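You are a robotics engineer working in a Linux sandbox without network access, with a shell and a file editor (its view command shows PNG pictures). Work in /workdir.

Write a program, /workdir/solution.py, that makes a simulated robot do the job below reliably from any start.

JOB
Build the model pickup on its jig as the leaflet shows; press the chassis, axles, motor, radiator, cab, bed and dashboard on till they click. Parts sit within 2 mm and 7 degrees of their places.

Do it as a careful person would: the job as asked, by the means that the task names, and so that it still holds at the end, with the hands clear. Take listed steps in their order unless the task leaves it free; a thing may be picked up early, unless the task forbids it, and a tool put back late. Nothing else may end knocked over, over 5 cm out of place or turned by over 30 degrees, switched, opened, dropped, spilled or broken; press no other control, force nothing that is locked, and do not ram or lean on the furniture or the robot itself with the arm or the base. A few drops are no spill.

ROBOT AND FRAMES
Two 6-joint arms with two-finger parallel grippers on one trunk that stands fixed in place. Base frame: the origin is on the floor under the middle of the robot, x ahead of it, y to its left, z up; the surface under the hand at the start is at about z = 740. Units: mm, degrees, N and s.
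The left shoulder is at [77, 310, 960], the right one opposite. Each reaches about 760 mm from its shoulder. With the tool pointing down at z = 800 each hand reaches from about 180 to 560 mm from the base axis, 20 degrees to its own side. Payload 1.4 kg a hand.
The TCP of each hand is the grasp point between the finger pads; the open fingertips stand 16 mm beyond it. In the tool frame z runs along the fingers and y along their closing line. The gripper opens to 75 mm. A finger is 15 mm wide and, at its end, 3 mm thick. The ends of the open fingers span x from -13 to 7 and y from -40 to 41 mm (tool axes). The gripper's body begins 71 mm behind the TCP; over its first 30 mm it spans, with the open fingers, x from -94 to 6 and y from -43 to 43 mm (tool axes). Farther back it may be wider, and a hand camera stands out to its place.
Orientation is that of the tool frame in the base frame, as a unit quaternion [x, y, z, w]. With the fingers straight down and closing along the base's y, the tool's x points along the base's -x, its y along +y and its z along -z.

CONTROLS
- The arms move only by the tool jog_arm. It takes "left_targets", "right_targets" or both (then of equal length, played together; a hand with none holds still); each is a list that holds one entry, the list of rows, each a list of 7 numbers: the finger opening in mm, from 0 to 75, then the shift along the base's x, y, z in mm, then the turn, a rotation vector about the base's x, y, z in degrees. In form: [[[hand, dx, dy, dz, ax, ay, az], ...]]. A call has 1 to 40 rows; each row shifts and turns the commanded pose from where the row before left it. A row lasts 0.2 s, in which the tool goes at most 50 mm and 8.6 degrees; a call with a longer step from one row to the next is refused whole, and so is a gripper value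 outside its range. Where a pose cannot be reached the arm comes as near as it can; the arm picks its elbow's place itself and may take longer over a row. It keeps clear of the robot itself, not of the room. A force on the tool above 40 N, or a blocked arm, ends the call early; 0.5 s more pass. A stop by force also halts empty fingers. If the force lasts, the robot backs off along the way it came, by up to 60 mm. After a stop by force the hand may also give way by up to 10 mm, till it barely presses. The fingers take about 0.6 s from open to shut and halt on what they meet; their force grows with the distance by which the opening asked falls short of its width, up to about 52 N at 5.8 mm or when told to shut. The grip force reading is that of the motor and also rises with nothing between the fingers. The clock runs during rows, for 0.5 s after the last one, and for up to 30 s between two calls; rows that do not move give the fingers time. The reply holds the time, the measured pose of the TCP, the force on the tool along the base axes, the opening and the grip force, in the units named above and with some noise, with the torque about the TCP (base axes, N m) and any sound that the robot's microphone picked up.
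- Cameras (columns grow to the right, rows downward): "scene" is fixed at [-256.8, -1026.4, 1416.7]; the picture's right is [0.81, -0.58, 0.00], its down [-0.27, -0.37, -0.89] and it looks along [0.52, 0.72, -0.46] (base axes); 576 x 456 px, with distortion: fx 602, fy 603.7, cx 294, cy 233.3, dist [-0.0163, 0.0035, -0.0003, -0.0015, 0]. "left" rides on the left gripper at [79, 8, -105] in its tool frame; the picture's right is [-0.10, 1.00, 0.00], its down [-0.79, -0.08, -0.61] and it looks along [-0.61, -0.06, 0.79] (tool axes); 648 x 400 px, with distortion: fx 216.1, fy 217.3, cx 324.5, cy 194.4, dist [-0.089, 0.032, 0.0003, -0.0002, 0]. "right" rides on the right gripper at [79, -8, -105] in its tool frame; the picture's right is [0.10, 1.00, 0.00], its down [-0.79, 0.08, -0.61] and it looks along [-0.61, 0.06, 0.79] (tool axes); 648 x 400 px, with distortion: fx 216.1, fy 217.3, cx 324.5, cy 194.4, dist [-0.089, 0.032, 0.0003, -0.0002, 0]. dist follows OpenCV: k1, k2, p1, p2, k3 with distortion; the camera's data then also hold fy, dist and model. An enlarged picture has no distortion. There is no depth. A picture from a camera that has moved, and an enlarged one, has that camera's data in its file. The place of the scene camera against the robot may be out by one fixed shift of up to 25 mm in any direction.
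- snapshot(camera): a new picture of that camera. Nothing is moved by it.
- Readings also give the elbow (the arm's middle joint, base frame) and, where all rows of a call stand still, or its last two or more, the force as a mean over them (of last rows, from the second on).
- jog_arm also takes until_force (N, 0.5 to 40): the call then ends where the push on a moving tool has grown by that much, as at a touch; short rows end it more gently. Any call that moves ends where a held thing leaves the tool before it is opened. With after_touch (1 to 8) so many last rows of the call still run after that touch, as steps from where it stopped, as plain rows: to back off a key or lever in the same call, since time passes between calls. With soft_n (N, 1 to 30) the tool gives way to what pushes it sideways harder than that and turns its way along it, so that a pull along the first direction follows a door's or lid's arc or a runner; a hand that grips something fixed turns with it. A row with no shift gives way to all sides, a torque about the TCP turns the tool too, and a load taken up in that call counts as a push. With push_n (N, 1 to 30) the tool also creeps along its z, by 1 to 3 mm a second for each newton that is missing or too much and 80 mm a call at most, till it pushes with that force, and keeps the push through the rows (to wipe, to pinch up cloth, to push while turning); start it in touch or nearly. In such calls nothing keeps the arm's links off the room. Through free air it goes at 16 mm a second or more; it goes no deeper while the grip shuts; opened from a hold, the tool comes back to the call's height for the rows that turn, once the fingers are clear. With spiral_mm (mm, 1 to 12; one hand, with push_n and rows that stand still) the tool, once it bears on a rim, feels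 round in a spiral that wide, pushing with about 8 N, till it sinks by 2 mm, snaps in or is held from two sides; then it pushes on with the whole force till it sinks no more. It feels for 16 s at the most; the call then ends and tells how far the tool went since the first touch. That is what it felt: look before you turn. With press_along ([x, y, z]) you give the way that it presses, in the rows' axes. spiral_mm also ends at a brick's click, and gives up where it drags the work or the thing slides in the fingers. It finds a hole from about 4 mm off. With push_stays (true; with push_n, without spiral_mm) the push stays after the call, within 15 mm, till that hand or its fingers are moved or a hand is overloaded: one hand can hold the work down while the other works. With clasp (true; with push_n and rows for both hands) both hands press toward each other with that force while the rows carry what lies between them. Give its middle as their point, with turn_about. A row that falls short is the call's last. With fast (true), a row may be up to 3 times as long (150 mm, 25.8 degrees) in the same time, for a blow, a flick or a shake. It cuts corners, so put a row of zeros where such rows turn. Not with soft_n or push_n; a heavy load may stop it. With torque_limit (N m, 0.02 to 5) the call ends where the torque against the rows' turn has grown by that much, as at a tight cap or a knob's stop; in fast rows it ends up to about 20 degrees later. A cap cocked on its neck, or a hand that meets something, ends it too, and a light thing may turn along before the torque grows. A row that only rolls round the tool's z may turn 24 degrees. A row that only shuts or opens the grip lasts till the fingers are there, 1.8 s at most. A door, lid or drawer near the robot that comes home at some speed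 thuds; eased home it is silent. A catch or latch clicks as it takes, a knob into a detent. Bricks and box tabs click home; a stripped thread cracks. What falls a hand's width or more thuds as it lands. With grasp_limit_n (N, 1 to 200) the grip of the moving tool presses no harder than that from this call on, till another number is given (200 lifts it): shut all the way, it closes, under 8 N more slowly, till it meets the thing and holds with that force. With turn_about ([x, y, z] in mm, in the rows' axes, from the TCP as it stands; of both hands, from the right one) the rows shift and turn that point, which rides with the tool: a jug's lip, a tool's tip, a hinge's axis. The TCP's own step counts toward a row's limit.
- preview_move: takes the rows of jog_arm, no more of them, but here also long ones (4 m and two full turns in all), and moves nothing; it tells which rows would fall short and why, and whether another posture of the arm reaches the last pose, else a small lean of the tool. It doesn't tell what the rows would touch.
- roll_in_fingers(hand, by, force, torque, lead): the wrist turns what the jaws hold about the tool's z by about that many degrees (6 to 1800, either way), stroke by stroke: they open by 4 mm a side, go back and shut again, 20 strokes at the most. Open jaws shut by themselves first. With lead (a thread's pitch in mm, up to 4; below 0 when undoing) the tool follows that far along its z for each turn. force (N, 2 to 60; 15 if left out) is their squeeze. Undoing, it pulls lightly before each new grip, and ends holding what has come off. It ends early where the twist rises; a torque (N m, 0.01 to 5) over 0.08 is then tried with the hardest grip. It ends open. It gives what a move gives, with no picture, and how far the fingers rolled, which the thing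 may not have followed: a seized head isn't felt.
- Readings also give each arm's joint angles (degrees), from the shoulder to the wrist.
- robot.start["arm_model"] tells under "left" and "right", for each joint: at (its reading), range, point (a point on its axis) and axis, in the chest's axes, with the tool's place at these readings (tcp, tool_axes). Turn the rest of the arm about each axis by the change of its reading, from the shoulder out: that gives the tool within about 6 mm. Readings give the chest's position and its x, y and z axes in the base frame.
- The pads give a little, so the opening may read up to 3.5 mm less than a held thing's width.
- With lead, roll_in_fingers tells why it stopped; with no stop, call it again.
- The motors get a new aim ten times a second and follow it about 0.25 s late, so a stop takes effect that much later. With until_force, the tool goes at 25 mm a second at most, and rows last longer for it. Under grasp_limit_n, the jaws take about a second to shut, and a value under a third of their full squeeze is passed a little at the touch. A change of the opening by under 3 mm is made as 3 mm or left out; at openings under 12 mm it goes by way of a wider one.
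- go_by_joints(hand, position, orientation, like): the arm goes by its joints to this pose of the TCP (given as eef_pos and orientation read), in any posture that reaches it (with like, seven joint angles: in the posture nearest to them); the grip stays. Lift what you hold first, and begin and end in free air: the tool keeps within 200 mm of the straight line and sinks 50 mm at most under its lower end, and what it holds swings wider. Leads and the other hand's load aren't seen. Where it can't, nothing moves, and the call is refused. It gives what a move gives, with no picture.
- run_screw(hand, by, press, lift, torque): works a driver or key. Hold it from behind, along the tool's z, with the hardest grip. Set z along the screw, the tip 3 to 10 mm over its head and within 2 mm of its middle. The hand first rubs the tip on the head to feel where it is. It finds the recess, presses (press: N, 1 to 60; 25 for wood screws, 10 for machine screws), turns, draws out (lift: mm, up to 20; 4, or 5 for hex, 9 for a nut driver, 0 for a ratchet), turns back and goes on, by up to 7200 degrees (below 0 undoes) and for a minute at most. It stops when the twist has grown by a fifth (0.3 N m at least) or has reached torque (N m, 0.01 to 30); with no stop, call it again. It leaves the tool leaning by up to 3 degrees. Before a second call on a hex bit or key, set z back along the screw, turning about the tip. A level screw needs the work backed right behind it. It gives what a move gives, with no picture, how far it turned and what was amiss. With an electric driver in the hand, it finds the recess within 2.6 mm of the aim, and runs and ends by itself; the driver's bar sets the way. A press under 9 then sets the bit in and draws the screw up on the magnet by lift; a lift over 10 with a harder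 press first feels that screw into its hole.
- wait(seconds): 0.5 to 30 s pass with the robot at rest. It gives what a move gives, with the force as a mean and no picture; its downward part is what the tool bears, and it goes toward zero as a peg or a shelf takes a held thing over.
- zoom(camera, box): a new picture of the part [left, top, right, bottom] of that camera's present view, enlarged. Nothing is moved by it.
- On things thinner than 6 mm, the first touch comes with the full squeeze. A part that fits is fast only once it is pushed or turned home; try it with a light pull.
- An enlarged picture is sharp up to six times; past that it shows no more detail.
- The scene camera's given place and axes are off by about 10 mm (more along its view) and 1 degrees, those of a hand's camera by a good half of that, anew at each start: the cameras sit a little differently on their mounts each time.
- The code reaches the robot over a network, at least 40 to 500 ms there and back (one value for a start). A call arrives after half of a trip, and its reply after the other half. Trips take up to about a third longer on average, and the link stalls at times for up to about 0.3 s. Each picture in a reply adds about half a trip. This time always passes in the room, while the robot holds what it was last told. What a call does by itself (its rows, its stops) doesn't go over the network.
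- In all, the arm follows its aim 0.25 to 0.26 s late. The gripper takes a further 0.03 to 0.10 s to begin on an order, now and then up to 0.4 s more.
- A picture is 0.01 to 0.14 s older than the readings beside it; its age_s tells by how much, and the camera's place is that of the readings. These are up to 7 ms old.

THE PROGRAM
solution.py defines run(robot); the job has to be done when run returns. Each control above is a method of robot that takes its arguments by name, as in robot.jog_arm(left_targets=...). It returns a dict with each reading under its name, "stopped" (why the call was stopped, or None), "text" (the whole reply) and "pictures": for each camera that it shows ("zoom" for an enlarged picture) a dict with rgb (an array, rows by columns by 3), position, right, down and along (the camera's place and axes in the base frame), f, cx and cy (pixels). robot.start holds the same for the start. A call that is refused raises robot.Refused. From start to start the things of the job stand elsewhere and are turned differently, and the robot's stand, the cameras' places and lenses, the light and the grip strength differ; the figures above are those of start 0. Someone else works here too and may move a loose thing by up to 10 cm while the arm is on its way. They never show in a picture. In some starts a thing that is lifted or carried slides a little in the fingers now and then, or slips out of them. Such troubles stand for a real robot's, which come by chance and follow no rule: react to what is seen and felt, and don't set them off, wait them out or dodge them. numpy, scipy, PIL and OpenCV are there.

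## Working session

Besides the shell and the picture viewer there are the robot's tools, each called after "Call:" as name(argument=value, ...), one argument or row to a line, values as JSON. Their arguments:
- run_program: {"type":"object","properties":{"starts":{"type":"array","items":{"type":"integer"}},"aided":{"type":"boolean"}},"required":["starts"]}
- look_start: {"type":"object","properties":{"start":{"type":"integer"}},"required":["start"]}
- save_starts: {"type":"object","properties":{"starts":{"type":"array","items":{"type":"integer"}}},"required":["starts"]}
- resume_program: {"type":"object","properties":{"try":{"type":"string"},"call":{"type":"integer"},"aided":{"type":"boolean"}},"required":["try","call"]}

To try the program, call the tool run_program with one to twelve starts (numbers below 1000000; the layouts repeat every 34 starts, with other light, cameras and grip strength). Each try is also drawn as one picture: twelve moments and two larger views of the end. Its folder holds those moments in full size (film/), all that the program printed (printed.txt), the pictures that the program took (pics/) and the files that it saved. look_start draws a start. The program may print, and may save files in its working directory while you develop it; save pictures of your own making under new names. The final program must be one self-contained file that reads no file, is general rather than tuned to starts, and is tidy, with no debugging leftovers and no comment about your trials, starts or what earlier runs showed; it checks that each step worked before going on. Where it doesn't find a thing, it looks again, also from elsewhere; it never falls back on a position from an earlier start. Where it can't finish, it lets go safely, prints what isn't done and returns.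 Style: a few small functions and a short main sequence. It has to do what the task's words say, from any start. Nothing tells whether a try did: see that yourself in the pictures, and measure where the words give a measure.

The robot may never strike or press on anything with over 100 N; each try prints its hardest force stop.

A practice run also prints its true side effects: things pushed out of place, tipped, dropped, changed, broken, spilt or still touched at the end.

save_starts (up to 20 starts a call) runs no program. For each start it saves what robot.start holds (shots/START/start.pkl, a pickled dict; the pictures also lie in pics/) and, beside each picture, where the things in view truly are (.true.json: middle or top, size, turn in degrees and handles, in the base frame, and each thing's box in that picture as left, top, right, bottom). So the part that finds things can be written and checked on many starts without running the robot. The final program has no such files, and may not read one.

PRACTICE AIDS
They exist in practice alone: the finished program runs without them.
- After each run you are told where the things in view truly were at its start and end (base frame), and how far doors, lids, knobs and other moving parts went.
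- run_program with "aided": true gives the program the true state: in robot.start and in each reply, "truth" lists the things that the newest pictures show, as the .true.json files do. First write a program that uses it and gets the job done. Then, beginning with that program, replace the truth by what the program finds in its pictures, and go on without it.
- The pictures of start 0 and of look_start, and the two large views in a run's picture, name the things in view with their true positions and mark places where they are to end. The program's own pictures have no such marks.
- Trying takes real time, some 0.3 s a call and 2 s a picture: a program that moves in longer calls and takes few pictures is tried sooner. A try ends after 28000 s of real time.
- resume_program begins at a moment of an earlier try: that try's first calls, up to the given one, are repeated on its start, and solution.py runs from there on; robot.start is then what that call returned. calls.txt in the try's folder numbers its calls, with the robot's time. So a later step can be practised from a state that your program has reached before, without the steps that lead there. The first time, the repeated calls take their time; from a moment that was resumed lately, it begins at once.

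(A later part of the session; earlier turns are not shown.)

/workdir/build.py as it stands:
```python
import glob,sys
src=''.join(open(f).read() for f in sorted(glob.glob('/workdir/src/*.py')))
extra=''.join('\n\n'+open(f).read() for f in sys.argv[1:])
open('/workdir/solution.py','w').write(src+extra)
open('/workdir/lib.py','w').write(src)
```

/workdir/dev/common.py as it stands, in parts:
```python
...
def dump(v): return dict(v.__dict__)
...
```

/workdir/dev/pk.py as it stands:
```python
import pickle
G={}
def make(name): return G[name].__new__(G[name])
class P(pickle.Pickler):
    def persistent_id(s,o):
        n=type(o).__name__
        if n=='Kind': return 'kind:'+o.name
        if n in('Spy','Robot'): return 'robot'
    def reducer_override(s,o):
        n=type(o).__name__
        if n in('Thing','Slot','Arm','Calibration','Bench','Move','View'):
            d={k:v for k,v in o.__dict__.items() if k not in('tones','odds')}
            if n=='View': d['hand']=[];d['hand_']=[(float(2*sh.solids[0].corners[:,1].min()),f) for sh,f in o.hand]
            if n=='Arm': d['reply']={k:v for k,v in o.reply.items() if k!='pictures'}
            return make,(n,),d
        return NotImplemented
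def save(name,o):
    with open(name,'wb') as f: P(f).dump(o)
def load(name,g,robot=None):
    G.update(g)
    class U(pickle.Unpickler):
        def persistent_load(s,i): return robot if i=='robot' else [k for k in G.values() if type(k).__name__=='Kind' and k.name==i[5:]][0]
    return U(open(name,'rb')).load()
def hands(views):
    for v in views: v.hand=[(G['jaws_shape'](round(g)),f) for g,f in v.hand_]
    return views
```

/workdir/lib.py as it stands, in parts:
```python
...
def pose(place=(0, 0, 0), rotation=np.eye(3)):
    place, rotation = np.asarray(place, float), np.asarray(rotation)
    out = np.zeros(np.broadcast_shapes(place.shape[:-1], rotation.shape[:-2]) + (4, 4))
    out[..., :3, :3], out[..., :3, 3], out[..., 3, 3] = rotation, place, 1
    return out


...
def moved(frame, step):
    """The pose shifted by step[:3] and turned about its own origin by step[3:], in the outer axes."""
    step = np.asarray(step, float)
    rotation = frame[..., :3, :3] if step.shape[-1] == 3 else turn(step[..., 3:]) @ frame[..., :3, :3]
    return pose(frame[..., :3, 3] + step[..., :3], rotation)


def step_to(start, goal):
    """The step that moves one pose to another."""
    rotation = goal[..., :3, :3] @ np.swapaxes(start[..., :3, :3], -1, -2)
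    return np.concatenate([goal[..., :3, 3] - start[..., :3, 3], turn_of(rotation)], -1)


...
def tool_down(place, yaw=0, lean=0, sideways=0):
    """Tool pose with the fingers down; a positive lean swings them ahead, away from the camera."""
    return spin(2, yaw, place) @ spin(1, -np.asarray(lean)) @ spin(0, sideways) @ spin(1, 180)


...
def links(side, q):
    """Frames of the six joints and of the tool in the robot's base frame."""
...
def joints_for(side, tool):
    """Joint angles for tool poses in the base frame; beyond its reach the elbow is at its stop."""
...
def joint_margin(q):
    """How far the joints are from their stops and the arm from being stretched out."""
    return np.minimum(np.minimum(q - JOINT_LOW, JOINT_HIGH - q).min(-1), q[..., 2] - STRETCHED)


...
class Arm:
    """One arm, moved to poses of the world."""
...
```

Call:
run_program(
  starts=[41,47,50,53,48,49],
)

```text
start 41: the program ran to its end; ended at 2658 s after 1851 calls; force stops 0; side effects: none; picture: runs/046_start41/film.png
truly, at the start (base frame, mm): chrome truck bumper middle [325.0, 237.0, 751.0], turned 12.0 degrees; whitewall wheel middle [484.0, 261.0, 773.0], turned -90.0 degrees; whitewall wheel middle [530.0, 261.0, 773.0], turned -90.0 degrees; chrome truck bumper middle [350.0, 35.0, 754.0], turned 164.0 degrees; whitewall wheel middle [576.0, 261.0, 773.0], turned -90.0 degrees; whitewall wheel middle [622.0, 261.0, 773.0], turned -90.0 degrees; tan bucket seat middle [494.0, 1.0, 763.0], turned 91.0 degrees; tan bucket seat middle [589.0, -226.0, 763.0], turned -50.0 degrees; chrome windshield middle [309.0, -181.0, 743.0], turned -11.0 degrees; chrome roll bar middle [465.0, -343.0, 769.0], turned 151.0 degrees; white fuel tank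 middle [341.0, -362.0, 760.0], turned -34.0 degrees; black chassis middle [423.0, -40.0, 754.0], turned -90.0 degrees; gray axle middle [556.0, 121.0, 751.0], turned 85.0 degrees; gray axle middle [593.0, 199.0, 751.0], turned 105.0 degrees; yellow truck motor middle [478.0, 197.0, 765.0], turned 89.0 degrees; chrome radiator shell middle [434.0, 128.0, 753.0], turned -92.0 degrees
truly, at the end (base frame, mm): chrome truck bumper middle [553.0, -158.0, 796.0], turned 91.0 degrees; whitewall wheel middle [511.0, -128.0, 793.0], turned -90.0 degrees; whitewall wheel middle [508.0, 58.0, 793.0], turned -89.0 degrees; chrome truck bumper middle [551.0, 79.0, 796.0], turned -90.0 degrees; whitewall wheel middle [595.0, 59.0, 793.0], turned -90.0 degrees; whitewall wheel middle [595.0, -127.0, 793.0], turned -90.0 degrees; tan bucket seat middle [539.0, -69.0, 815.0], turned -90.0 degrees; tan bucket seat middle [566.0, -68.0, 815.0], turned -90.0 degrees; chrome windshield middle [552.0, -29.0, 842.0], turned -89.0 degrees; chrome roll bar middle [553.0, -101.0, 828.0], turned 90.0 degrees; white fuel tank middle [553.0, -130.0, 818.0], turned -90.0 degrees; black chassis middle [552.0, -40.0, 786.0], turned -90.0 degrees; gray axle middle [552.0, 58.0, 793.0], turned 91.0 degrees; gray axle middle [553.0, -128.0, 793.0], turned 90.0 degrees; yellow truck motor middle [552.0, 7.0, 807.0], turned -89.0 degrees; chrome radiator shell middle [552.0, 41.0, 809.0], turned -89.0 degrees
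windshield: it has slid in the fingers
The pickup is built.

start 47: the program ran to its end; ended at 587 s after 357 calls; force stops 0; side effects: none; picture: runs/046_start47/film.png
truly, at the start (base frame, mm): chrome truck bumper middle [301.0, 344.0, 754.0], turned 176.0 degrees; whitewall wheel middle [434.0, 311.0, 773.0], turned -90.0 degrees; whitewall wheel middle [480.0, 311.0, 773.0], turned -90.0 degrees; chrome truck bumper middle [633.0, 276.0, 754.0], turned 139.0 degrees; whitewall wheel middle [526.0, 311.0, 773.0], turned -90.0 degrees; whitewall wheel middle [572.0, 311.0, 773.0], turned -90.0 degrees; tan bucket seat middle [423.0, -72.0, 763.0], turned -15.0 degrees; tan bucket seat middle [589.0, -44.0, 763.0], turned 164.0 degrees; chrome windshield middle [435.0, -260.0, 761.0], turned 118.0 degrees; chrome roll bar middle [609.0, -280.0, 769.0], turned 127.0 degrees; white fuel tank middle [321.0, -300.0, 760.0], turned -20.0 degrees; black chassis middle [373.0, 10.0, 754.0], turned -90.0 degrees; gray axle middle [431.0, 212.0, 751.0], turned 32.0 degrees; gray axle middle [539.0, 186.0, 751.0], turned -66.0 degrees; yellow truck motor middle [294.0, -35.0, 765.0], turned 130.0 degrees; chrome radiator shell middle [360.0, 231.0, 753.0], turned -52.0 degrees
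truly, at the end (base frame, mm): chrome truck bumper middle [301.0, 344.0, 754.0], turned 176.0 degrees; whitewall wheel middle [434.0, 311.0, 773.0], turned -90.0 degrees; whitewall wheel middle [480.0, 311.0, 773.0], turned -90.0 degrees; chrome truck bumper middle [633.0, 276.0, 754.0], turned 139.0 degrees; whitewall wheel middle [526.0, 311.0, 773.0], turned -90.0 degrees; whitewall wheel middle [572.0, 311.0, 773.0], turned -90.0 degrees; tan bucket seat middle [319.0, -139.0, 763.0], turned -90.0 degrees; tan bucket seat middle [589.0, -44.0, 763.0], turned 164.0 degrees; chrome windshield middle [435.0, -260.0, 761.0], turned 118.0 degrees; chrome roll bar middle [609.0, -280.0, 769.0], turned 127.0 degrees; white fuel tank middle [321.0, -300.0, 760.0], turned -20.0 degrees; black chassis middle [503.0, 10.0, 786.0], turned -90.0 degrees; gray axle middle [487.0, 169.0, 751.0], turned 33.0 degrees; gray axle middle [503.0, 108.0, 793.0], turned -90.0 degrees; yellow truck motor middle [294.0, -35.0, 765.0], turned 130.0 degrees; chrome radiator shell middle [360.0, 231.0, 753.0], turned -52.0 degrees
axle: the fingers find no way to take it
axle: the fingers find no way to take it
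axle: the fingers find no way to take it
axle: the fingers find no way to take it
Not built in: axle, wheel, wheel, wheel, wheel, motor, radiator, cab, seat, seat, dashboard, windshield, bed, tank, roll bar, bumper, bumper.

start 50: the program ran to its end; ended at 2662 s after 1537 calls; force stops 0; side effects: none; picture: runs/046_start50/film.png
truly, at the start (base frame, mm): chrome truck bumper middle [212.0, 328.0, 754.0], turned -99.0 degrees; whitewall wheel middle [334.0, 311.0, 773.0], turned -90.0 degrees; whitewall wheel middle [380.0, 311.0, 773.0], turned -90.0 degrees; chrome truck bumper middle [207.0, 268.0, 754.0], turned 17.0 degrees; whitewall wheel middle [426.0, 311.0, 773.0], turned -90.0 degrees; whitewall wheel middle [472.0, 311.0, 773.0], turned -90.0 degrees; tan bucket seat middle [417.0, -193.0, 763.0], turned 95.0 degrees; tan bucket seat middle [444.0, -244.0, 763.0], turned 74.0 degrees; chrome windshield middle [222.0, -225.0, 761.0], turned 89.0 degrees; chrome roll bar middle [354.0, -335.0, 769.0], turned -107.0 degrees; white fuel tank middle [191.0, -288.0, 760.0], turned -46.0 degrees; black chassis middle [201.0, 35.0, 754.0], turned 83.0 degrees; gray axle middle [443.0, 185.0, 751.0], turned -90.0 degrees; gray axle middle [443.0, 237.0, 751.0], turned -90.0 degrees; yellow truck motor middle [332.0, 154.0, 765.0], turned 120.0 degrees; chrome radiator shell middle [466.0, 58.0, 753.0], turned -171.0 degrees
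truly, at the end (base frame, mm): chrome truck bumper middle [212.0, 328.0, 754.0], turned -99.0 degrees; whitewall wheel middle [360.0, -78.0, 793.0], turned -89.0 degrees; whitewall wheel middle [361.0, 108.0, 793.0], turned -90.0 degrees; chrome truck bumper middle [207.0, 268.0, 754.0], turned 17.0 degrees; whitewall wheel middle [445.0, 108.0, 793.0], turned -90.0 degrees; whitewall wheel middle [446.0, -78.0, 793.0], turned -91.0 degrees; tan bucket seat middle [389.0, -18.0, 815.0], turned -90.0 degrees; tan bucket seat middle [417.0, -19.0, 815.0], turned -90.0 degrees; chrome windshield middle [403.0, 21.0, 842.0], turned 90.0 degrees; chrome roll bar middle [403.0, -51.0, 828.0], turned -90.0 degrees; white fuel tank middle [403.0, -80.0, 818.0], turned -90.0 degrees; black chassis middle [403.0, 10.0, 786.0], turned -90.0 degrees; gray axle middle [403.0, 108.0, 793.0], turned -90.0 degrees; yellow truck motor middle [403.0, 57.0, 807.0], turned -90.0 degrees; chrome radiator shell middle [403.0, 91.0, 809.0], turned -90.0 degrees; red truck cab middle [403.0, -3.0, 805.0], turned -90.0 degrees
dashboard: the fingers met something
windshield: the fingers met something
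windshield: the arm has no free way
windshield: the arm has no free way
windshield: the fingers met something
windshield: the arm has no free way

start 53: the program ran to its end; ended at 1997 s after 1613 calls; force stops 0; side effects: none; picture: runs/046_start53/film.png
truly, at the start (base frame, mm): chrome truck bumper middle [347.0, 341.0, 752.0], turned -24.0 degrees; whitewall wheel middle [384.0, 261.0, 773.0], turned -90.0 degrees; whitewall wheel middle [430.0, 261.0, 773.0], turned -90.0 degrees; chrome truck bumper middle [248.0, 213.0, 754.0], turned -16.0 degrees; whitewall wheel middle [476.0, 261.0, 773.0], turned -90.0 degrees; whitewall wheel middle [522.0, 261.0, 773.0], turned -90.0 degrees; tan bucket seat middle [432.0, -299.0, 763.0], turned -64.0 degrees; tan bucket seat middle [335.0, -207.0, 763.0], turned -133.0 degrees; chrome windshield middle [355.0, -307.0, 761.0], turned -70.0 degrees; chrome roll bar middle [247.0, -323.0, 769.0], turned 87.0 degrees; white fuel tank middle [320.0, -416.0, 757.0], turned -140.0 degrees; black chassis middle [323.0, -40.0, 754.0], turned -90.0 degrees; gray axle middle [441.0, 99.0, 751.0], turned 98.0 degrees; gray axle middle [550.0, 158.0, 751.0], turned -2.0 degrees; yellow truck motor middle [394.0, 189.0, 765.0], turned -96.0 degrees; chrome radiator shell middle [250.0, 44.0, 753.0], turned -172.0 degrees
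truly, at the end (base frame, mm): chrome truck bumper middle [453.0, -158.0, 796.0], turned 90.0 degrees; whitewall wheel middle [411.0, -128.0, 793.0], turned -90.0 degrees; whitewall wheel middle [411.0, 58.0, 793.0], turned -90.0 degrees; chrome truck bumper middle [453.0, 79.0, 796.0], turned -90.0 degrees; whitewall wheel middle [495.0, 58.0, 793.0], turned -90.0 degrees; whitewall wheel middle [495.0, -128.0, 793.0], turned -90.0 degrees; tan bucket seat middle [466.0, -69.0, 815.0], turned -90.0 degrees; tan bucket seat middle [439.0, -69.0, 815.0], turned -90.0 degrees; chrome windshield middle [453.0, -29.0, 842.0], turned 90.0 degrees; chrome roll bar middle [453.0, -101.0, 828.0], turned -90.0 degrees; white fuel tank middle [453.0, -130.0, 818.0], turned -90.0 degrees; black chassis middle [453.0, -40.0, 786.0], turned -90.0 degrees; gray axle middle [453.0, 58.0, 793.0], turned 90.0 degrees; yellow truck motor middle [453.0, 7.0, 807.0], turned -90.0 degrees; chrome radiator shell middle [453.0, 41.0, 809.0], turned -90.0 degrees; red truck cab middle [453.0, -53.0, 805.0], turned -90.0 degrees
The pickup is built.

start 48: the program ran to its end; ended at 1692 s after 1161 calls; force stops 0; side effects: none; picture: runs/046_start48/film.png
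truly, at the start (base frame, mm): chrome truck bumper middle [388.0, 418.0, 754.0], turned -84.0 degrees; whitewall wheel middle [334.0, 361.0, 773.0], turned -90.0 degrees; whitewall wheel middle [380.0, 361.0, 773.0], turned -90.0 degrees; chrome truck bumper middle [197.0, 312.0, 754.0], turned 27.0 degrees; whitewall wheel middle [426.0, 361.0, 773.0], turned -90.0 degrees; whitewall wheel middle [472.0, 361.0, 773.0], turned -90.0 degrees; tan bucket seat middle [212.0, -57.0, 763.0], turned -67.0 degrees; tan bucket seat middle [337.0, 124.0, 763.0], turned -32.0 degrees; chrome windshield middle [405.0, -156.0, 761.0], turned 14.0 degrees; chrome roll bar middle [291.0, -239.0, 769.0], turned -36.0 degrees; white fuel tank middle [352.0, -229.0, 760.0], turned -141.0 degrees; black chassis middle [273.0, 60.0, 754.0], turned -90.0 degrees; gray axle middle [495.0, 122.0, 751.0], turned 0.0 degrees; gray axle middle [443.0, 287.0, 751.0], turned -90.0 degrees; yellow truck motor middle [333.0, 255.0, 765.0], turned -90.0 degrees; chrome radiator shell middle [221.0, 235.0, 753.0], turned 35.0 degrees
truly, at the end (base frame, mm): chrome truck bumper middle [388.0, 418.0, 754.0], turned -84.0 degrees; whitewall wheel middle [361.0, -28.0, 793.0], turned -90.0 degrees; whitewall wheel middle [361.0, 158.0, 793.0], turned -90.0 degrees; chrome truck bumper middle [197.0, 312.0, 754.0], turned 27.0 degrees; whitewall wheel middle [445.0, 158.0, 793.0], turned -90.0 degrees; whitewall wheel middle [445.0, -28.0, 793.0], turned -90.0 degrees; tan bucket seat middle [389.0, 32.0, 815.0], turned -90.0 degrees; tan bucket seat middle [416.0, 32.0, 815.0], turned -90.0 degrees; chrome windshield middle [405.0, -156.0, 761.0], turned 14.0 degrees; chrome roll bar middle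 [291.0, -239.0, 769.0], turned -36.0 degrees; white fuel tank middle [352.0, -229.0, 760.0], turned -141.0 degrees; black chassis middle [403.0, 60.0, 786.0], turned -90.0 degrees; gray axle middle [403.0, 158.0, 793.0], turned 90.0 degrees; gray axle middle [403.0, -28.0, 793.0], turned -90.0 degrees; yellow truck motor middle [403.0, 107.0, 807.0], turned -90.0 degrees; chrome radiator shell middle [403.0, 141.0, 809.0], turned -90.0 degrees
seat: the fingers met something
seat: the fingers met something
dashboard: the arm has no free way
dashboard: the fingers met something
dashboard: the arm has no free way
dashboard: the arm has no free way

start 49: the program ran to its end; ended at 1042 s after 813 calls; force stops 0; side effects: none; picture: runs/046_start49/film.png
truly, at the start (base frame, mm): chrome truck bumper middle [477.0, 388.0, 752.0], turned -37.0 degrees; whitewall wheel middle [334.0, 311.0, 773.0], turned -90.0 degrees; whitewall wheel middle [380.0, 311.0, 773.0], turned -90.0 degrees; chrome truck bumper middle [202.0, 145.0, 754.0], turned -97.0 degrees; whitewall wheel middle [426.0, 311.0, 773.0], turned -90.0 degrees; whitewall wheel middle [472.0, 311.0, 773.0], turned -90.0 degrees; tan bucket seat middle [466.0, 89.0, 763.0], turned 98.0 degrees; tan bucket seat middle [252.0, -187.0, 763.0], turned 48.0 degrees; chrome windshield middle [195.0, -73.0, 761.0], turned 84.0 degrees; chrome roll bar middle [212.0, -310.0, 769.0], turned -77.0 degrees; white fuel tank middle [531.0, -300.0, 760.0], turned -105.0 degrees; black chassis middle [273.0, 10.0, 754.0], turned -90.0 degrees; gray axle middle [430.0, 182.0, 751.0], turned 95.0 degrees; gray axle middle [443.0, 237.0, 751.0], turned -90.0 degrees; yellow truck motor middle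 [560.0, 270.0, 765.0], turned -71.0 degrees; chrome radiator shell middle [206.0, 252.0, 753.0], turned -56.0 degrees
truly, at the end (base frame, mm): chrome truck bumper middle [477.0, 388.0, 752.0], turned -37.0 degrees; whitewall wheel middle [361.0, -78.0, 793.0], turned -89.0 degrees; whitewall wheel middle [361.0, 108.0, 793.0], turned -90.0 degrees; chrome truck bumper middle [202.0, 145.0, 754.0], turned -97.0 degrees; whitewall wheel middle [445.0, 108.0, 793.0], turned -90.0 degrees; whitewall wheel middle [445.0, -77.0, 793.0], turned -89.0 degrees; tan bucket seat middle [305.0, 204.0, 763.0], turned 30.0 degrees; tan bucket seat middle [252.0, -187.0, 763.0], turned 48.0 degrees; chrome windshield middle [195.0, -73.0, 761.0], turned 84.0 degrees; chrome roll bar middle [212.0, -310.0, 769.0], turned -77.0 degrees; white fuel tank middle [531.0, -300.0, 760.0], turned -105.0 degrees; black chassis middle [403.0, 10.0, 786.0], turned -90.0 degrees; gray axle middle [403.0, 108.0, 793.0], turned 90.0 degrees; gray axle middle [403.0, -78.0, 793.0], turned -89.0 degrees; yellow truck motor middle [403.0, 57.0, 807.0], turned -89.0 degrees; chrome radiator shell middle [205.0, 248.0, 753.0], turned -64.0 degrees
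radiator: the fingers met something
radiator: the fingers met something
radiator: the fingers met something
radiator: the fingers met something
Not built in: radiator, cab, seat, seat, dashboard, windshield, bed, tank, roll bar, bumper, bumper.
```

```bash
cd /workdir && L=runs/046_start49/log.txt; awk '/^STEP 8 /{p=1} p' $L | cut -c1-230 | head -48
```

```text
STEP 8 radiator call 614 clock 784 real 544
  inspect 61 radiator True q0.65 [ 18.2 242.3   6.7] up0.00  [-0.6  0.2  0.  -1.   1.   0.4] 2 views 11s 
  plan radiator right w35.6 o[14, 14] 123/50>-120/40 regrip [ 254.9 -330.2] m41,23 4.7s
    fit 62 pick q0.55 [-0.2 -0.3  0.5  0.6 -0.7  0.1] 
    creep pick 2 [ 0.6 -1.2 -1.4] True
    creep pick 1 [ 0.4 -2.3  0.1] True
  !! 644 jog_arm new right hand out of reach, approached as far as the arm can: row 1 (row 1: the arm would meet the robot's body; short by 5.0 mm and 0.0 degrees)
  !! 646 jog_arm new right hand out of reach, approached as far as the arm can: row 5 (row 5: the arm would meet the robot's body; short by 3.0 mm and 0.0 degrees)
  !! 647 jog_arm new right hand out of reach, approached as far as the arm can: row 4 (row 4: the arm would meet the robot's body; short by 3.0 mm and 0.0 degrees)
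  !! 649 jog_arm new right hand out of reach, approached as far as the arm can: row 4 (row 4: the arm would meet the robot's body; short by 3.0 mm and 0.0 degrees)
    creep pick 7 [ 2.2 -4.6  5. ] False
      642 creep rows 6 dt 1.8 aim [ 64.7  57.5  73.   18.2  47.5 -49.7] lead [ 0.2   0.91 -0.82  0.11  0.23  0.16] off [ 0.8 -1.6  4.5] F [-0.5 -1.5  0.3]
      643 creep rows 6 dt 2.0 aim [ 66.5  60.7  70.   16.5  48.6 -47.4] lead [ 0.41  1.15 -1.23 -0.14  0.6   0.71] off [ 1.4 -3.8  4.7] F [-1.1 -2.3  0.9]
      644 creep rows 3 dt 0.8 aim [ 66.1  59.6  71.2  16.6  48.  -48.1] lead [0. 0. 0. 0. 0. 0.] off [0. 0. 0.] F [-0.9 -2.4  0.7]
      645 creep rows 5 dt 1.7 aim [ 66.5  60.3  70.4  16.2  48.3 -47.5] lead [ 0.29  0.43 -0.35  0.37  0.11 -0.1 ] off [ 2.8 -0.1  2.9] F [-0.4 -1.4  1.7]
      646 creep rows 6 dt 1.8 aim [ 66.3  60.1  70.3  16.4  48.3 -47.4] lead [0. 0. 0. 0. 0. 0.] off [0. 0. 0.] F [-1.  -2.9  1.1]
      647 creep rows 6 dt 1.4 aim [ 66.2  60.1  70.5  16.7  48.3 -47.5] lead [0. 0. 0. 0. 0. 0.] off [0. 0. 0.] F [0.6 0.  0. ]
      648 creep rows 6 dt 1.9 aim [ 66.5  60.5  70.2  16.2  48.5 -47.3] lead [ 0.33  1.11 -1.45 -0.13  0.08  0.35] off [ 1.2 -5.1  2.5] F [-0.2 -2.2  0.4]
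      649 creep rows 5 dt 1.5 aim [ 66.4  59.5  71.   16.5  48.5 -47.8] lead [0. 0. 0. 0. 0. 0.] off [0. 0. 0.] F [ -3.6 -10.3   2.3]
      650 creep rows 5 dt 1.6 aim [ 66.6  60.3  70.4  16.2  48.5 -47.3] lead [ 0.25  0.82 -0.84 -0.23  0.05  0.44] off [ 1.5 -3.   2.8] F [ 0.  -1.5  0.6]
      straight let_go across 4.2 along -5.5 (plain 4.2 -1.3)
  MISHAP 652 the fingers met something ['carry', 'pick']
    likeliest 4 q0.63 (17,240,6) up0.01 | q0.56 (17,240,6) up0.03 | q0.54 (16,239,8) up0.12 | q0.54 (16,240,8) up-0.07
  inspect 63 radiator True q0.63 [ 17.2 240.5   6.9] up0.01  [ 0.8 -0.5  1.5 -1.4  0.8 -5.2] 4 views 25s 
  plan radiator right w35.6 o[14, 14] 117/49>-120/40 regrip [ 254.9 -330.2] m47,23 3.4s
    fit 64 pick q0.53 [-0.2 -0.4  0.4  1.  -0.7  0. ] 
    creep pick 1 [ 0.8 -1.5 -0.8] True
  !! 698 jog_arm new right hand out of reach, approached as far as the arm can: row 5 (row 5: the arm would meet the robot's body; short by 3.0 mm and 0.0 degrees)
  !! 700 jog_arm new right hand out of reach, approached as far as the arm can: row 5 (row 5: the arm would meet the robot's body; short by 3.0 mm and 0.0 degrees)
  !! 701 jog_arm new right hand out of reach, approached as far as the arm can: row 5 (row 5: the arm would meet the robot's body; short by 3.0 mm and 0.0 degrees)
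    creep pick 7 [ 2.1 -2.3  3.5] False
      688 travel rows 29 dt 6.5 aim [ 64.7  53.5  78.7  13.8  50.  -43.5] lead [-0.46  0.63 -0.24  0.38 -0.55 -0.66] off [-2.5  2.4  4.5] F [0.5 0.9 1.4]
      696 creep rows 4 dt 1.8 aim [ 64.9  54.3  79.8  11.1  49.9 -43.6] lead [-0.24  0.63 -0.46  0.32 -0.34 -0.4 ] off [-1.5  0.7  3.4] F [-1.  -0.6  1.7]
      697 creep rows 6 dt 1.9 aim [ 66.7  57.9  76.3   9.6  51.2 -41.6] lead [ 0.3   0.88 -0.74 -0.32  0.44  0.48] off [ 1.  -2.8  4.2] F [-1.1 -2.5  0.6]
      698 creep rows 6 dt 1.7 aim [ 66.5  56.8  76.9   9.5  51.1 -41.6] lead [0. 0. 0. 0. 0. 0.] off [0. 0. 0.] F [-1.1 -3.2  1.4]
      699 creep rows 6 dt 1.9 aim [ 66.8  57.1  76.8   9.4  51.3 -41.4] lead [ 0.33  0.3  -0.69 -0.11  0.21  0.37] off [ 1.5 -3.7 -1. ] F [-3.  -5.6  3.7]
      700 creep rows 6 dt 1.6 aim [ 66.6  56.6  77.1   9.7  51.2 -41.6] lead [0. 0. 0. 0. 0. 0.] off [0. 0. 0.] F [-1.3 -2.7  1.1]
      701 creep rows 6 dt 1.8 aim [ 66.6  56.2  78.1   9.4  51.4 -41.7] lead [0. 0. 0. 0. 0. 0.] off [0. 0. 0.] F [ 0.9  0.3 -0.2]
      702 creep rows 6 dt 2.0 aim [ 66.8  56.8  77.3   9.3  51.5 -41.4] lead [ 0.14  0.48 -0.   -0.64 -0.1   0.23] off [ 1.5 -1.   3.2] F [-1.2 -2.3  0.2]
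      703 creep rows 6 dt 1.8 aim [ 67.   57.3  77.    8.9  51.4 -41.2] lead [ 0.36  0.9  -0.43 -0.56  0.01  0.45] off [ 3.1 -2.2  5.1] F [-0.9 -3.1  0.3]
      straight let_go across 3.1 along -5.7 (plain 2.4 0.3)
  MISHAP 705 the fingers met something ['carry', 'pick']
    likeliest 4 q0.65 (16,238,6) up0.01 | q0.57 (16,237,8) up0.04 | q0.53 (15,238,8) up-0.22 | q0.46 (15,237,13) up0.43
  inspect 65 radiator True q0.65 [ 16.9 238.5   6.5] up0.01  [ 0.8 -1.1  1.1 -1.2  1.8 -3. ] 4 views 19s 
  plan radiator right w35.6 o[14, 8] 114/40>-120/38 regrip [ 254.9 -330.2] m36,22 3.3s
    fit 66 pick q0.58 [-0.6  0.3  0.3  1.1 -1.3  1.4] 
    creep pick 1 [ 1.  -0.6 -0.1] True
  !! 750 jog_arm new right hand out of reach, approached as far as the arm can: row 2 (row 2: the arm would meet the robot's body; short by 5.0 mm and 0.0 degrees)
```

```bash
cd /workdir && L=runs/046_start47/log.txt; awk '/^STEP 2 /{p=1} p' $L | grep -v "straight\|creep\|fit " | cut -c1-200 | head -30; ls runs/046_start47/*.pkl
```

```text
STEP 2 axle call 279 clock 384 real 272
    likeliest 2 q0.33 (182,184,5) up1.00 | q0.32 (182,185,5) up1.00 | q0.30 (178,194,5) up0.01 | q0.29 (180,190,5) up-1.00
    likeliest 4 q0.74 (199,158,4) up1.00 | q0.71 (199,158,4) up0.98 | q0.74 (199,158,4) up-1.00 | q0.37 (184,181,4) up1.00
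  inspect 17 axle True q0.72 [198.9 159.1   4.8] up1.00  [  55.3  -42.8   -0.2    3.9    1.8 -179. ] 2 views 25s 
  plan axle NONE 4.2s
  plan axle NONE 4.9s
  plan axle NONE 3.8s
  plan axle NONE 3.7s
  plan axle NONE 3.5s
  plan axle NONE 3.4s
  plan axle NONE 3.4s
  plan axle NONE 2.9s
  plan axle NONE 2.5s
  MISHAP 318 the fingers find no way to take it ['make_room']
  inspect 18 axle True q0.74 [198.9 159.    4.8] up1.00  [-0.1 -0.2  0.1 -0.7  0.7 -0.2] 2 views 12s 
  plan axle NONE 3.7s
  plan axle NONE 3.7s
  plan axle NONE 3.6s
  plan axle NONE 3.5s
  plan axle NONE 3.7s
  plan axle NONE 3.7s
  plan axle NONE 3.5s
  plan axle NONE 3.6s
  plan axle NONE 3.4s
  MISHAP 329 the fingers find no way to take it ['make_room']
  inspect 19 axle True q0.69 [198.8 159.2   4.9] up1.00  [-0.1  0.2  0.1  0.1 -0.2  0. ] 2 views 13s 
  plan axle NONE 2.7s
  plan axle NONE 2.8s
  plan axle NONE 3.3s
  plan axle NONE 3.7s
runs/046_start47/bearings.pkl
runs/046_start47/s0186.pkl
runs/046_start47/s0221.pkl
runs/046_start47/s0279.pkl
runs/046_start47/s0318.pkl
runs/046_start47/s0329.pkl
runs/046_start47/s0345.pkl
runs/046_start47/stock001.pkl
```

```bash
cd /workdir && for s in 48 50; do echo == $s; L=runs/046_start$s/log.txt; awk '/^STEP 10 /{p=1} p' $L | grep "STEP\|plan\|!!\|MISHAP\|inspect\|False" | sed 's/jog_arm new //; s/hand out of reach, approached as far as the arm can: //' | cut -c1-150 | awk '/!!/{if(c++>1)next} !/!!/{c=0} 1' | head -40; done
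```

```text
== 48
STEP 10 seat call 760 clock 1086 real 735
  inspect 77 seat True q0.64 [  24.4 -116.6   17. ] up1.00  [-0.6  0.  -0.   1.1  0.4 -0.8] 2 views 6s 
  plan seat right w22.0 o[14, 14] 113/20>90/20 last m37,43 2.1s
  !! 768 right row 9 (row 9: the arm would meet the robot's body; short by 5.0 mm and 0.0 degrees)
  !! 774 right row 4 (row 4: the arm would meet the robot's body; short by 4.0 mm and 0.0 degrees)
    creep pick 7 [ 0.4 -2.8  5.7] False
  MISHAP 782 the fingers met something ['carry', 'pick']
  inspect 79 seat True q0.68 [  24.6 -116.5   17.2] up1.00  [ 0.3 -0.1  0.1 -0.2  0.2  0.1] 4 views 17s 
  plan seat right w22.0 o[14, 14] 113/20>90/20 last m37,43 2.5s
  !! 802 right row 29 (row 29: the arm would meet the robot's body; short by 5.0 mm and 0.0 degrees)
  !! 808 right row 4 (row 4: the arm would meet the robot's body; short by 5.0 mm and 0.0 degrees)
    creep pick 7 [ 0.3 -0.6  6.1] False
  MISHAP 816 the fingers met something ['carry', 'pick']
  inspect 81 seat True q0.67 [  24.6 -116.5   17.1] up1.00  [ 0.3  0.1 -0.  -0.1 -0.1  0.1] 4 views 16s 
  plan seat left w22.0 o[14, 14] -67/10>-90/10 last m20,11 2.8s
STEP 11 seat call 1000 clock 1424 real 922
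  inspect 98 seat True q0.61 [212.2 179.3  17.2] up1.00  [-0.2  0.2 -0.4  0.1  0.  -0.5] 4 views 17s 
  plan seat left w6.8 o[14, 14] -91/7>-1/7 last m42,19 0.2s
STEP 12 dashboard call 1071 clock 1522 real 975
  inspect 106 dashboard True q0.63 [  30.6 -200.7    7.9] up1.00  [-0.3  0.5  0.2 -0.1  1.   0.4] 2 views 7s 
  plan dashboard right w57.2 o[14, 14] 75/10>0/10 regrip [  89.7 -179.8] m46,47 4.8s
  !! 1079 right row 12 (row 12: the arm would meet the robot's body; short by 14.0 mm and 0.0 degrees)
  !! 1080 right row 5 (row 5: the arm would meet the robot's body; short by 4.0 mm and 0.0 degrees)
  MISHAP 1080 the arm has no free way ['carry', 'pick', 'travel']
  !! 1081 right row 3 (row 3: the arm would meet the robot's body; short by 14.0 mm and 3.0 degrees)
  !! refused 1083 go_by_joints it found no way there; nothing moved
  inspect 107 dashboard True q0.54 [  30.6 -201.3    8.5] up1.00  [ 0.  -0.4  0.4  1.  -0.7 -0.7] 4 views 18s 
  plan dashboard left w57.2 o[14, 14] -106/39>60/31 regrip [180.3 210.1] m62,43 4.4s
  !! 1110 left row 3 (row 3: the arm would meet the robot's body; short by 5.0 mm and 0.0 degrees)
  !! 1111 left row 4 (row 4: the arm would meet the robot's body; short by 3.0 mm and 0.0 degrees)
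    creep pick 7 [2.9 7.3 8.9] False
  MISHAP 1118 the fingers met something ['carry', 'pick']
  !! 1135 right row 9 (row 9: the arm would meet the robot's body; short by 3.0 mm and 1.0 degrees)
  !! 1136 right row 1 (row 1: the arm would meet the robot's body; short by 4.0 mm and 2.0 degrees)
  MISHAP 1136 the arm has no free way ['locate', 'inspect', 'look_closely', 'go_and_look', 'travel']
  !! 1137 right row 1 (row 1: the arm would meet the robot's body; short by 5.0 mm and 1.0 degrees)
  !! 1138 right row 1 (row 1: the arm would meet the robot's body; short by 5.0 mm and 1.0 degrees)
  MISHAP 1138 the arm has no free way ['locate', 'inspect', 'look_closely', 'go_and_look', 'travel']
  !! refused 1140 go_by_joints it found no way there; nothing moved
  inspect 109 dashboard True q0.58 [  30.6 -201.1    8.3] up1.00  [-0.5 -0.7 -0.2 -1.7 -0.2  1.2] 4 views 17s 
== 50
STEP 10 seat call 899 clock 1476 real 865
  inspect 90 seat True q0.79 [ 229.2 -202.7   17.3] up1.00  [ 0.2  0.4 -0.2  0.4 -0.  -1.2] 2 views 6s 
  plan seat right w22.0 o[14, 14] -85/0>90/0 last m22,25 1.5s
STEP 11 seat call 942 clock 1545 real 902
  inspect 98 seat True q0.73 [ 256.3 -253.7   16.9] up1.00  [ 0.   0.4 -0.4  0.2 -0.3 -0.3] 2 views 5s 
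  plan seat right w6.8 o[14, 14] -16/8>-89/8 regrip [  87. -300.] m44,32 12.0s
  inspect 102 seat True q0.69 [  89.1 -299.8   17.1] up1.00  [-0.3 -0.4 -0.5 -0.6 -0.4  0.5] 2 views 7s 
  plan seat right w6.8 o[14, 14] 89/6>0/7 last m36,32 0.1s
STEP 12 dashboard call 1008 clock 1656 real 968
  inspect 110 dashboard True q0.68 [  13.2 -185.6    7.9] up1.00  [ 0.3  0.7 -0.5  1.5 -1.2  0. ] 2 views 5s 
  plan dashboard right w57.2 o[14, 14] 62/28>90/30 regrip [ 60.2 -89.7] m35,23 4.9s
  !! 1016 right row 11 (row 11: the arm would meet the robot's body; short by 15.0 mm and 0.0 degrees)
  !! refused 1018 go_by_joints it found no way there; nothing moved
    creep pick 6 [1.3 2.8 5. ] False
  MISHAP 1028 the fingers met something ['carry', 'pick']
  inspect 112 dashboard True q0.61 [  12.8 -185.7    8.8] up1.00  [ 0.2 -0.4  1.  -1.4  0.6  0.4] 4 views 12s 
  plan dashboard right w17.6 o[5, 14] -27/19>90/20 regrip [ 59.7 -89.8] m39,34 3.7s
  inspect 116 dashboard True q0.58 [ 64.6 -91.7   8.6] up1.00  [ 0.8 -2.3  0.1 -0.1 -0.5 -0. ] 4 views 17s 
  plan dashboard left w57.2 o[14, 14] 1/0>-90/0 last m41,23 0.2s
STEP 13 windshield call 1120 clock 1865 real 1074
  inspect 121 windshield True q0.75 [  34.  -234.5   15.1] up1.00  [-0.8  0.2 -1.  -0.6  1.1  0.1] 2 views 7s 
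  plan windshield right w53.2 o[14, 14] 89/10>90/10 last m18,26 1.1s
  !! 1128 right row 7 (row 7: the arm would meet the robot's body; short by 5.0 mm and 0.0 degrees)
  !! refused 1130 go_by_joints it found no way there; nothing moved
    creep pick 7 [-0.5 -2.  10.8] False
  MISHAP 1141 the fingers met something ['carry', 'pick']
  inspect 123 windshield True q0.68 [  34.1 -234.6   15.5] up1.00  [-0.2 -0.4  0.4 -0.6  0.1 -0.4] 4 views 18s 
  plan windshield left w53.2 o[14, 14] -91/20>-90/20 last m30,43 0.3s
  !! 1157 left row 28 (row 28: the arm would meet the robot's body; short by 11.0 mm and 0.0 degrees)
  !! 1158 left row 15 (row 15: the arm would meet the robot's body; short by 12.0 mm and 0.0 degrees)
  MISHAP 1158 the arm has no free way ['carry', 'pick', 'travel']
  inspect 124 windshield True q0.69 [  34.1 -234.6   15.5] up1.00  [ 0.1 -0.   0.1 -0.  -0.5 -0. ] 4 views 20s 
  plan windshield right w53.2 o[14, 14] 89/10>90/10 last m18,26 0.7s
  !! 1173 right row 4 (row 4: the arm would meet the robot's body; short by 6.0 mm and 0.0 degrees)
  !! 1174 right row 5 (row 5: the arm would meet the robot's body; short by 3.0 mm and 0.0 degrees)
  MISHAP 1174 the arm has no free way ['carry', 'pick', 'travel']
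  inspect 125 windshield True q0.69 [  34.1 -234.6   15.4] up1.00  [  0.    0.   -0.1   0.4  -0.4 179.9] 4 views 20s 
  plan windshield left w53.2 o[14, 14] -91/30>-90/30 last m52,53 0.6s
  !! 1195 left row 27 (row 27: the arm would meet the robot's body; short by 21.0 mm and 0.0 degrees)
  !! refused 1197 go_by_joints it found no way there; nothing moved
```

```bash
cd /workdir && grep -l preview dev/*.py; ls dev; cat src/01_geometry.py | sed -n '60,127p'; grep -n "room_at_trunk" src/*.py | cut -c1-170
```

```text
__pycache__
a.txt
an1.py
an2.py
an3.py
arg.json
at.py
b.txt
b1.py
b2.py
b3.py
base.py
cal2.py
cal3.py
cal4.py
calclose.py
calfit.py
cam.py
common.py
det.py
det2.py
ed.py
fitall.py
flip.py
fr.py
fr2.py
fr3.py
fr4.py
fw.py
gr.py
grid.py
h.py
hand.py
hand2.py
insp.py
inv.py
inv0.png
inv10.png
inv15.png
inv18.png
inv3.png
inv4.png
inv5.png
inv6.png
inv7.png
inv8.png
leaf.py
map.py
names.py
near.py
ov.py
pall.py
parts.txt
pk.py
pl.py
plan.out
plan.py
plan2.py
plan3.py
pose_axle.pkl
pose_bed.pkl
pose_bumper.pkl
pose_cab.pkl
pose_chassis.pkl
pose_dashboard.pkl
pose_jig.pkl
pose_motor.pkl
pose_rack.pkl
pose_radiator.pkl
pose_roll_bar.pkl
pose_seat.pkl
pose_tank.pkl
pose_wheel.pkl
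pose_windshield.pkl
poses.pkl
pw.py
rect.py
seatfit.py
sets.py
shelf.py
show.py
st.py
sum.sh
tum.py
tune.py
v.py
w.py
w0.png
w4.png
w7.png
w8.png
ways.py
why.py
x1.py
x10.py
x11.py
x12.py
x13.py
x14.py
x2.py
x3.py
x4.py
x5.py
x6.py
x7.py
x8.py
x9.py
        frame[..., None, :3, 3] if frame.ndim > 2 else frame[:3, 3])


def moved(frame, step):
    """The pose shifted by step[:3] and turned about its own origin by step[3:], in the outer axes."""
    step = np.asarray(step, float)
    rotation = frame[..., :3, :3] if step.shape[-1] == 3 else turn(step[..., 3:]) @ frame[..., :3, :3]
    return pose(frame[..., :3, 3] + step[..., :3], rotation)


def step_to(start, goal):
    """The step that moves one pose to another."""
    rotation = goal[..., :3, :3] @ np.swapaxes(start[..., :3, :3], -1, -2)
    return np.concatenate([goal[..., :3, 3] - start[..., :3, 3], turn_of(rotation)], -1)


def unit(vector):
    return vector / np.maximum(norm(vector, axis=-1, keepdims=True), 1e-9)


def tool_down(place, yaw=0, lean=0, sideways=0):
    """Tool pose with the fingers down; a positive lean swings them ahead, away from the camera."""
    return spin(2, yaw, place) @ spin(1, -np.asarray(lean)) @ spin(0, sideways) @ spin(1, 180)


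# ---------------------------------------------------------------- arm kinematics (side: 1 right, -1 left)

JOINT_LOW = np.array([-148, -88, 2, -88, 2, -118.0])
JOINT_HIGH = np.array([173, 118, 175, 88, 178, 118.0])
STRETCHED = 22
TCP_FROM_WRIST = np.array([44.2, 0, 166.2])


def shoulder(side):
    return np.array([60, -300 * side, 960.1])


def links(side, q):
    """Frames of the six joints and of the tool in the robot's base frame."""
    q = np.moveaxis(np.asarray(q, float), -1, 0)
    steps = [spin(2, side * q[0], shoulder(side)), spin(1, q[1], (20, 0, 0)), spin(1, q[2], (0, 0, 264)),
             spin(1, q[3], (-60, 0, 245)), spin(0, side * (q[4] - 90), (0, 0, 74)), spin(2, side * q[5]),
             pose(TCP_FROM_WRIST)]
    return list(itertools.accumulate(steps, np.matmul))


def joints_for(side, tool):
    """Joint angles for tool poses in the base frame; beyond its reach the elbow is at its stop."""
    wrist = tool[..., :3, 3] - tool[..., :3, :3] @ TCP_FROM_WRIST - shoulder(side)
    heading = np.arctan2(wrist[..., 1], wrist[..., 0])
    local = spin(2, -np.degrees(heading)) @ tool
    x, z = local[..., :3, 0], local[..., :3, 2]
    pitch = np.arctan2(z[..., 0], z[..., 2]) % (2 * np.pi)
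    out = np.hypot(wrist[..., 0], wrist[..., 1]) - 20 - 74 * np.sin(pitch)
    up = wrist[..., 2] - 74 * np.cos(pitch)
    upper, fore, crank = 264.0, np.hypot(60, 245), np.arctan2(60, 245)
    cosine = (out ** 2 + up ** 2 - upper ** 2 - fore ** 2) / (2 * upper * fore)
    bend = np.where(cosine < 1, np.arccos(np.clip(cosine, -1, 1)), -crank)
    lift = np.arctan2(out, up) - np.arctan2(fore * np.sin(bend), upper + fore * np.cos(bend))
    level = np.stack([np.cos(pitch), 0 * pitch, -np.sin(pitch)], -1)
    roll = np.arctan2((x * np.cross(z, level)).sum(-1), (x * level).sum(-1))
    return np.degrees(np.stack([side * heading, lift, bend + crank, pitch - lift - bend - crank,
                                np.pi / 2 - side * np.arcsin(np.clip(z[..., 1], -1, 1)), side * roll], -1))


def joint_margin(q):
    """How far the joints are from their stops and the arm from being stretched out."""
    return np.minimum(np.minimum(q - JOINT_LOW, JOINT_HIGH - q).min(-1), q[..., 2] - STRETCHED)
src/08_bench.py:88:def room_at_trunk(arm, tools):
src/08_bench.py:161:        return min(least, room_at_trunk(arm, tools).min())
src/08_bench.py:191:            if room_at_trunk(arm, arm.tool) < 5:
src/08_bench.py:207:        tools = tools[(room_at_trunk(arm, tools) > 15) & (room_below(hand_shape(OPEN).outline, tools) > 50)]
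src/11_planning.py:88:                   room_in(self.shape, lifted @ part, points, 6), room_at_trunk(self.arms[arm], np.array([at, back, lifted])).min() - 1.5)
src/11_planning.py:224:        return min(room_in(move.part.kind.shape, frame, points, 15), *room_at_trunk(arm, tools), *arm.margin(tools),
```

```bash
cd /workdir && cat > dev/probe.py <<'EOF'
import pickle,re
def run(robot):
    rng=np.random.default_rng(int(__import__('os').getcwd().split('start')[-1]));out=[]
    arms=[Arm(robot,'right'),Arm(robot,'left')]
    while len(out)<700:
        a=arms[rng.integers(2)];down=rng.random()<.2
        y,z=rng.uniform(-420,420),rng.uniform(755,800) if rng.random()<.7 else rng.uniform(800,900)
        R=tool_down((0,0,0),rng.uniform(-180,180),rng.uniform(-30,60),0 if rng.random()<.7 else rng.uniform(-30,30))
        A,B=(pose(p,R[:3,:3]) for p in (((x:=rng.uniform(110,220),y,1000),(x,y,750)) if down else ((350,y,z),(120,y,z))))
        line=np.array([moved(A,step_to(A,B)*t) for t in np.linspace(0,.8,8)])
        if joint_margin(joints_for(a.side,line)).min()<3: continue
        path=links(a.side,np.linspace(a.q,joints_for(a.side,moved(A,(0,0,1000-A[2,3]))),5))[-1]
        path=np.array([a.reading,*path[1:],A,B]);o=rng.choice([0,20,45,75])
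        rows=np.c_[np.full(len(path)-1,o),step_to(path[:-1],path[1:])]
        try: r=robot.preview_move(**{a.name+'_targets':[rows.round(3).tolist()]})
        except robot.Refused as e: print(e);continue
        out.append((a.side,A,B,o,r['text']))
        if len(out)<4: print(r['text'])
    pickle.dump(out,open('probe.pkl','wb'))
EOF
python build.py dev/probe.py
```

```text
(no output)
```

Call:
run_program(
  starts=[48,49],
)

```text
start 48: the program crashed; ended at 0 s after 0 calls; force stops 0; side effects: none; picture: runs/047_start48/film.png
truly, at the start (base frame, mm): chrome truck bumper middle [388.0, 418.0, 754.0], turned -84.0 degrees; whitewall wheel middle [334.0, 361.0, 773.0], turned -90.0 degrees; whitewall wheel middle [380.0, 361.0, 773.0], turned -90.0 degrees; chrome truck bumper middle [197.0, 312.0, 754.0], turned 27.0 degrees; whitewall wheel middle [426.0, 361.0, 773.0], turned -90.0 degrees; whitewall wheel middle [472.0, 361.0, 773.0], turned -90.0 degrees; tan bucket seat middle [212.0, -57.0, 763.0], turned -67.0 degrees; tan bucket seat middle [337.0, 124.0, 763.0], turned -32.0 degrees; chrome windshield middle [405.0, -156.0, 761.0], turned 14.0 degrees; chrome roll bar middle [291.0, -239.0, 769.0], turned -36.0 degrees; white fuel tank middle [352.0, -229.0, 760.0], turned -141.0 degrees; black chassis middle [273.0, 60.0, 754.0], turned -90.0 degrees; gray axle middle [495.0, 122.0, 751.0], turned 0.0 degrees; gray axle middle [443.0, 287.0, 751.0], turned -90.0 degrees; yellow truck motor middle [333.0, 255.0, 765.0], turned -90.0 degrees; chrome radiator shell middle [221.0, 235.0, 753.0], turned 35.0 degrees
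truly, at the end (base frame, mm): chrome truck bumper middle [388.0, 418.0, 754.0], turned -84.0 degrees; whitewall wheel middle [334.0, 361.0, 773.0], turned -90.0 degrees; whitewall wheel middle [380.0, 361.0, 773.0], turned -90.0 degrees; chrome truck bumper middle [197.0, 312.0, 754.0], turned 27.0 degrees; whitewall wheel middle [426.0, 361.0, 773.0], turned -90.0 degrees; whitewall wheel middle [472.0, 361.0, 773.0], turned -90.0 degrees; tan bucket seat middle [212.0, -57.0, 763.0], turned -67.0 degrees; tan bucket seat middle [337.0, 124.0, 763.0], turned -32.0 degrees; chrome windshield middle [405.0, -156.0, 761.0], turned 14.0 degrees; chrome roll bar middle [291.0, -239.0, 769.0], turned -36.0 degrees; white fuel tank middle [352.0, -229.0, 760.0], turned -141.0 degrees; black chassis middle [273.0, 60.0, 754.0], turned -90.0 degrees; gray axle middle [495.0, 122.0, 751.0], turned 0.0 degrees; gray axle middle [443.0, 287.0, 751.0], turned -90.0 degrees; yellow truck motor middle [333.0, 255.0, 765.0], turned -90.0 degrees; chrome radiator shell middle [221.0, 235.0, 753.0], turned 35.0 degrees
Traceback (most recent call last):
  File "solution.py", line 2576
    A,B=(pose(p,R[:3,:3]) for p in (((x:=rng.uniform(110,220),y,1000),(x,y,750)) if down else ((350,y,z),(120,y,z))))
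                                      ^^^^^^^^^^^^^^^^^^^^^^^
SyntaxError: assignment expression cannot be used in a comprehension iterable expression

start 49: the program crashed; ended at 0 s after 0 calls; force stops 0; side effects: none; picture: runs/047_start49/film.png
truly, at the start (base frame, mm): chrome truck bumper middle [477.0, 388.0, 752.0], turned -37.0 degrees; whitewall wheel middle [334.0, 311.0, 773.0], turned -90.0 degrees; whitewall wheel middle [380.0, 311.0, 773.0], turned -90.0 degrees; chrome truck bumper middle [202.0, 145.0, 754.0], turned -97.0 degrees; whitewall wheel middle [426.0, 311.0, 773.0], turned -90.0 degrees; whitewall wheel middle [472.0, 311.0, 773.0], turned -90.0 degrees; tan bucket seat middle [466.0, 89.0, 763.0], turned 98.0 degrees; tan bucket seat middle [252.0, -187.0, 763.0], turned 48.0 degrees; chrome windshield middle [195.0, -73.0, 761.0], turned 84.0 degrees; chrome roll bar middle [212.0, -310.0, 769.0], turned -77.0 degrees; white fuel tank middle [531.0, -300.0, 760.0], turned -105.0 degrees; black chassis middle [273.0, 10.0, 754.0], turned -90.0 degrees; gray axle middle [430.0, 182.0, 751.0], turned 95.0 degrees; gray axle middle [443.0, 237.0, 751.0], turned -90.0 degrees; yellow truck motor middle [560.0, 270.0, 765.0], turned -71.0 degrees; chrome radiator shell middle [206.0, 252.0, 753.0], turned -56.0 degrees
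truly, at the end (base frame, mm): chrome truck bumper middle [477.0, 388.0, 752.0], turned -37.0 degrees; whitewall wheel middle [334.0, 311.0, 773.0], turned -90.0 degrees; whitewall wheel middle [380.0, 311.0, 773.0], turned -90.0 degrees; chrome truck bumper middle [202.0, 145.0, 754.0], turned -97.0 degrees; whitewall wheel middle [426.0, 311.0, 773.0], turned -90.0 degrees; whitewall wheel middle [472.0, 311.0, 773.0], turned -90.0 degrees; tan bucket seat middle [466.0, 89.0, 763.0], turned 98.0 degrees; tan bucket seat middle [252.0, -187.0, 763.0], turned 48.0 degrees; chrome windshield middle [195.0, -73.0, 761.0], turned 84.0 degrees; chrome roll bar middle [212.0, -310.0, 769.0], turned -77.0 degrees; white fuel tank middle [531.0, -300.0, 760.0], turned -105.0 degrees; black chassis middle [273.0, 10.0, 754.0], turned -90.0 degrees; gray axle middle [430.0, 182.0, 751.0], turned 95.0 degrees; gray axle middle [443.0, 237.0, 751.0], turned -90.0 degrees; yellow truck motor middle [560.0, 270.0, 765.0], turned -71.0 degrees; chrome radiator shell middle [206.0, 252.0, 753.0], turned -56.0 degrees
Traceback (most recent call last):
  File "solution.py", line 2576
    A,B=(pose(p,R[:3,:3]) for p in (((x:=rng.uniform(110,220),y,1000),(x,y,750)) if down else ((350,y,z),(120,y,z))))
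                                      ^^^^^^^^^^^^^^^^^^^^^^^
SyntaxError: assignment expression cannot be used in a comprehension iterable expression
```

```bash
cd /workdir && sed -i 's/((x:=rng.uniform(110,220),y,1000)/((x,y,1000)/; s/        y,z=rng.uniform(-420,420)/        x=rng.uniform(110,220);y,z=rng.uniform(-420,420)/; s/len(out)<700/len(out)<1200/' dev/probe.py && python build.py dev/probe.py && python -m py_compile solution.py && echo ok
```

```text
ok
```

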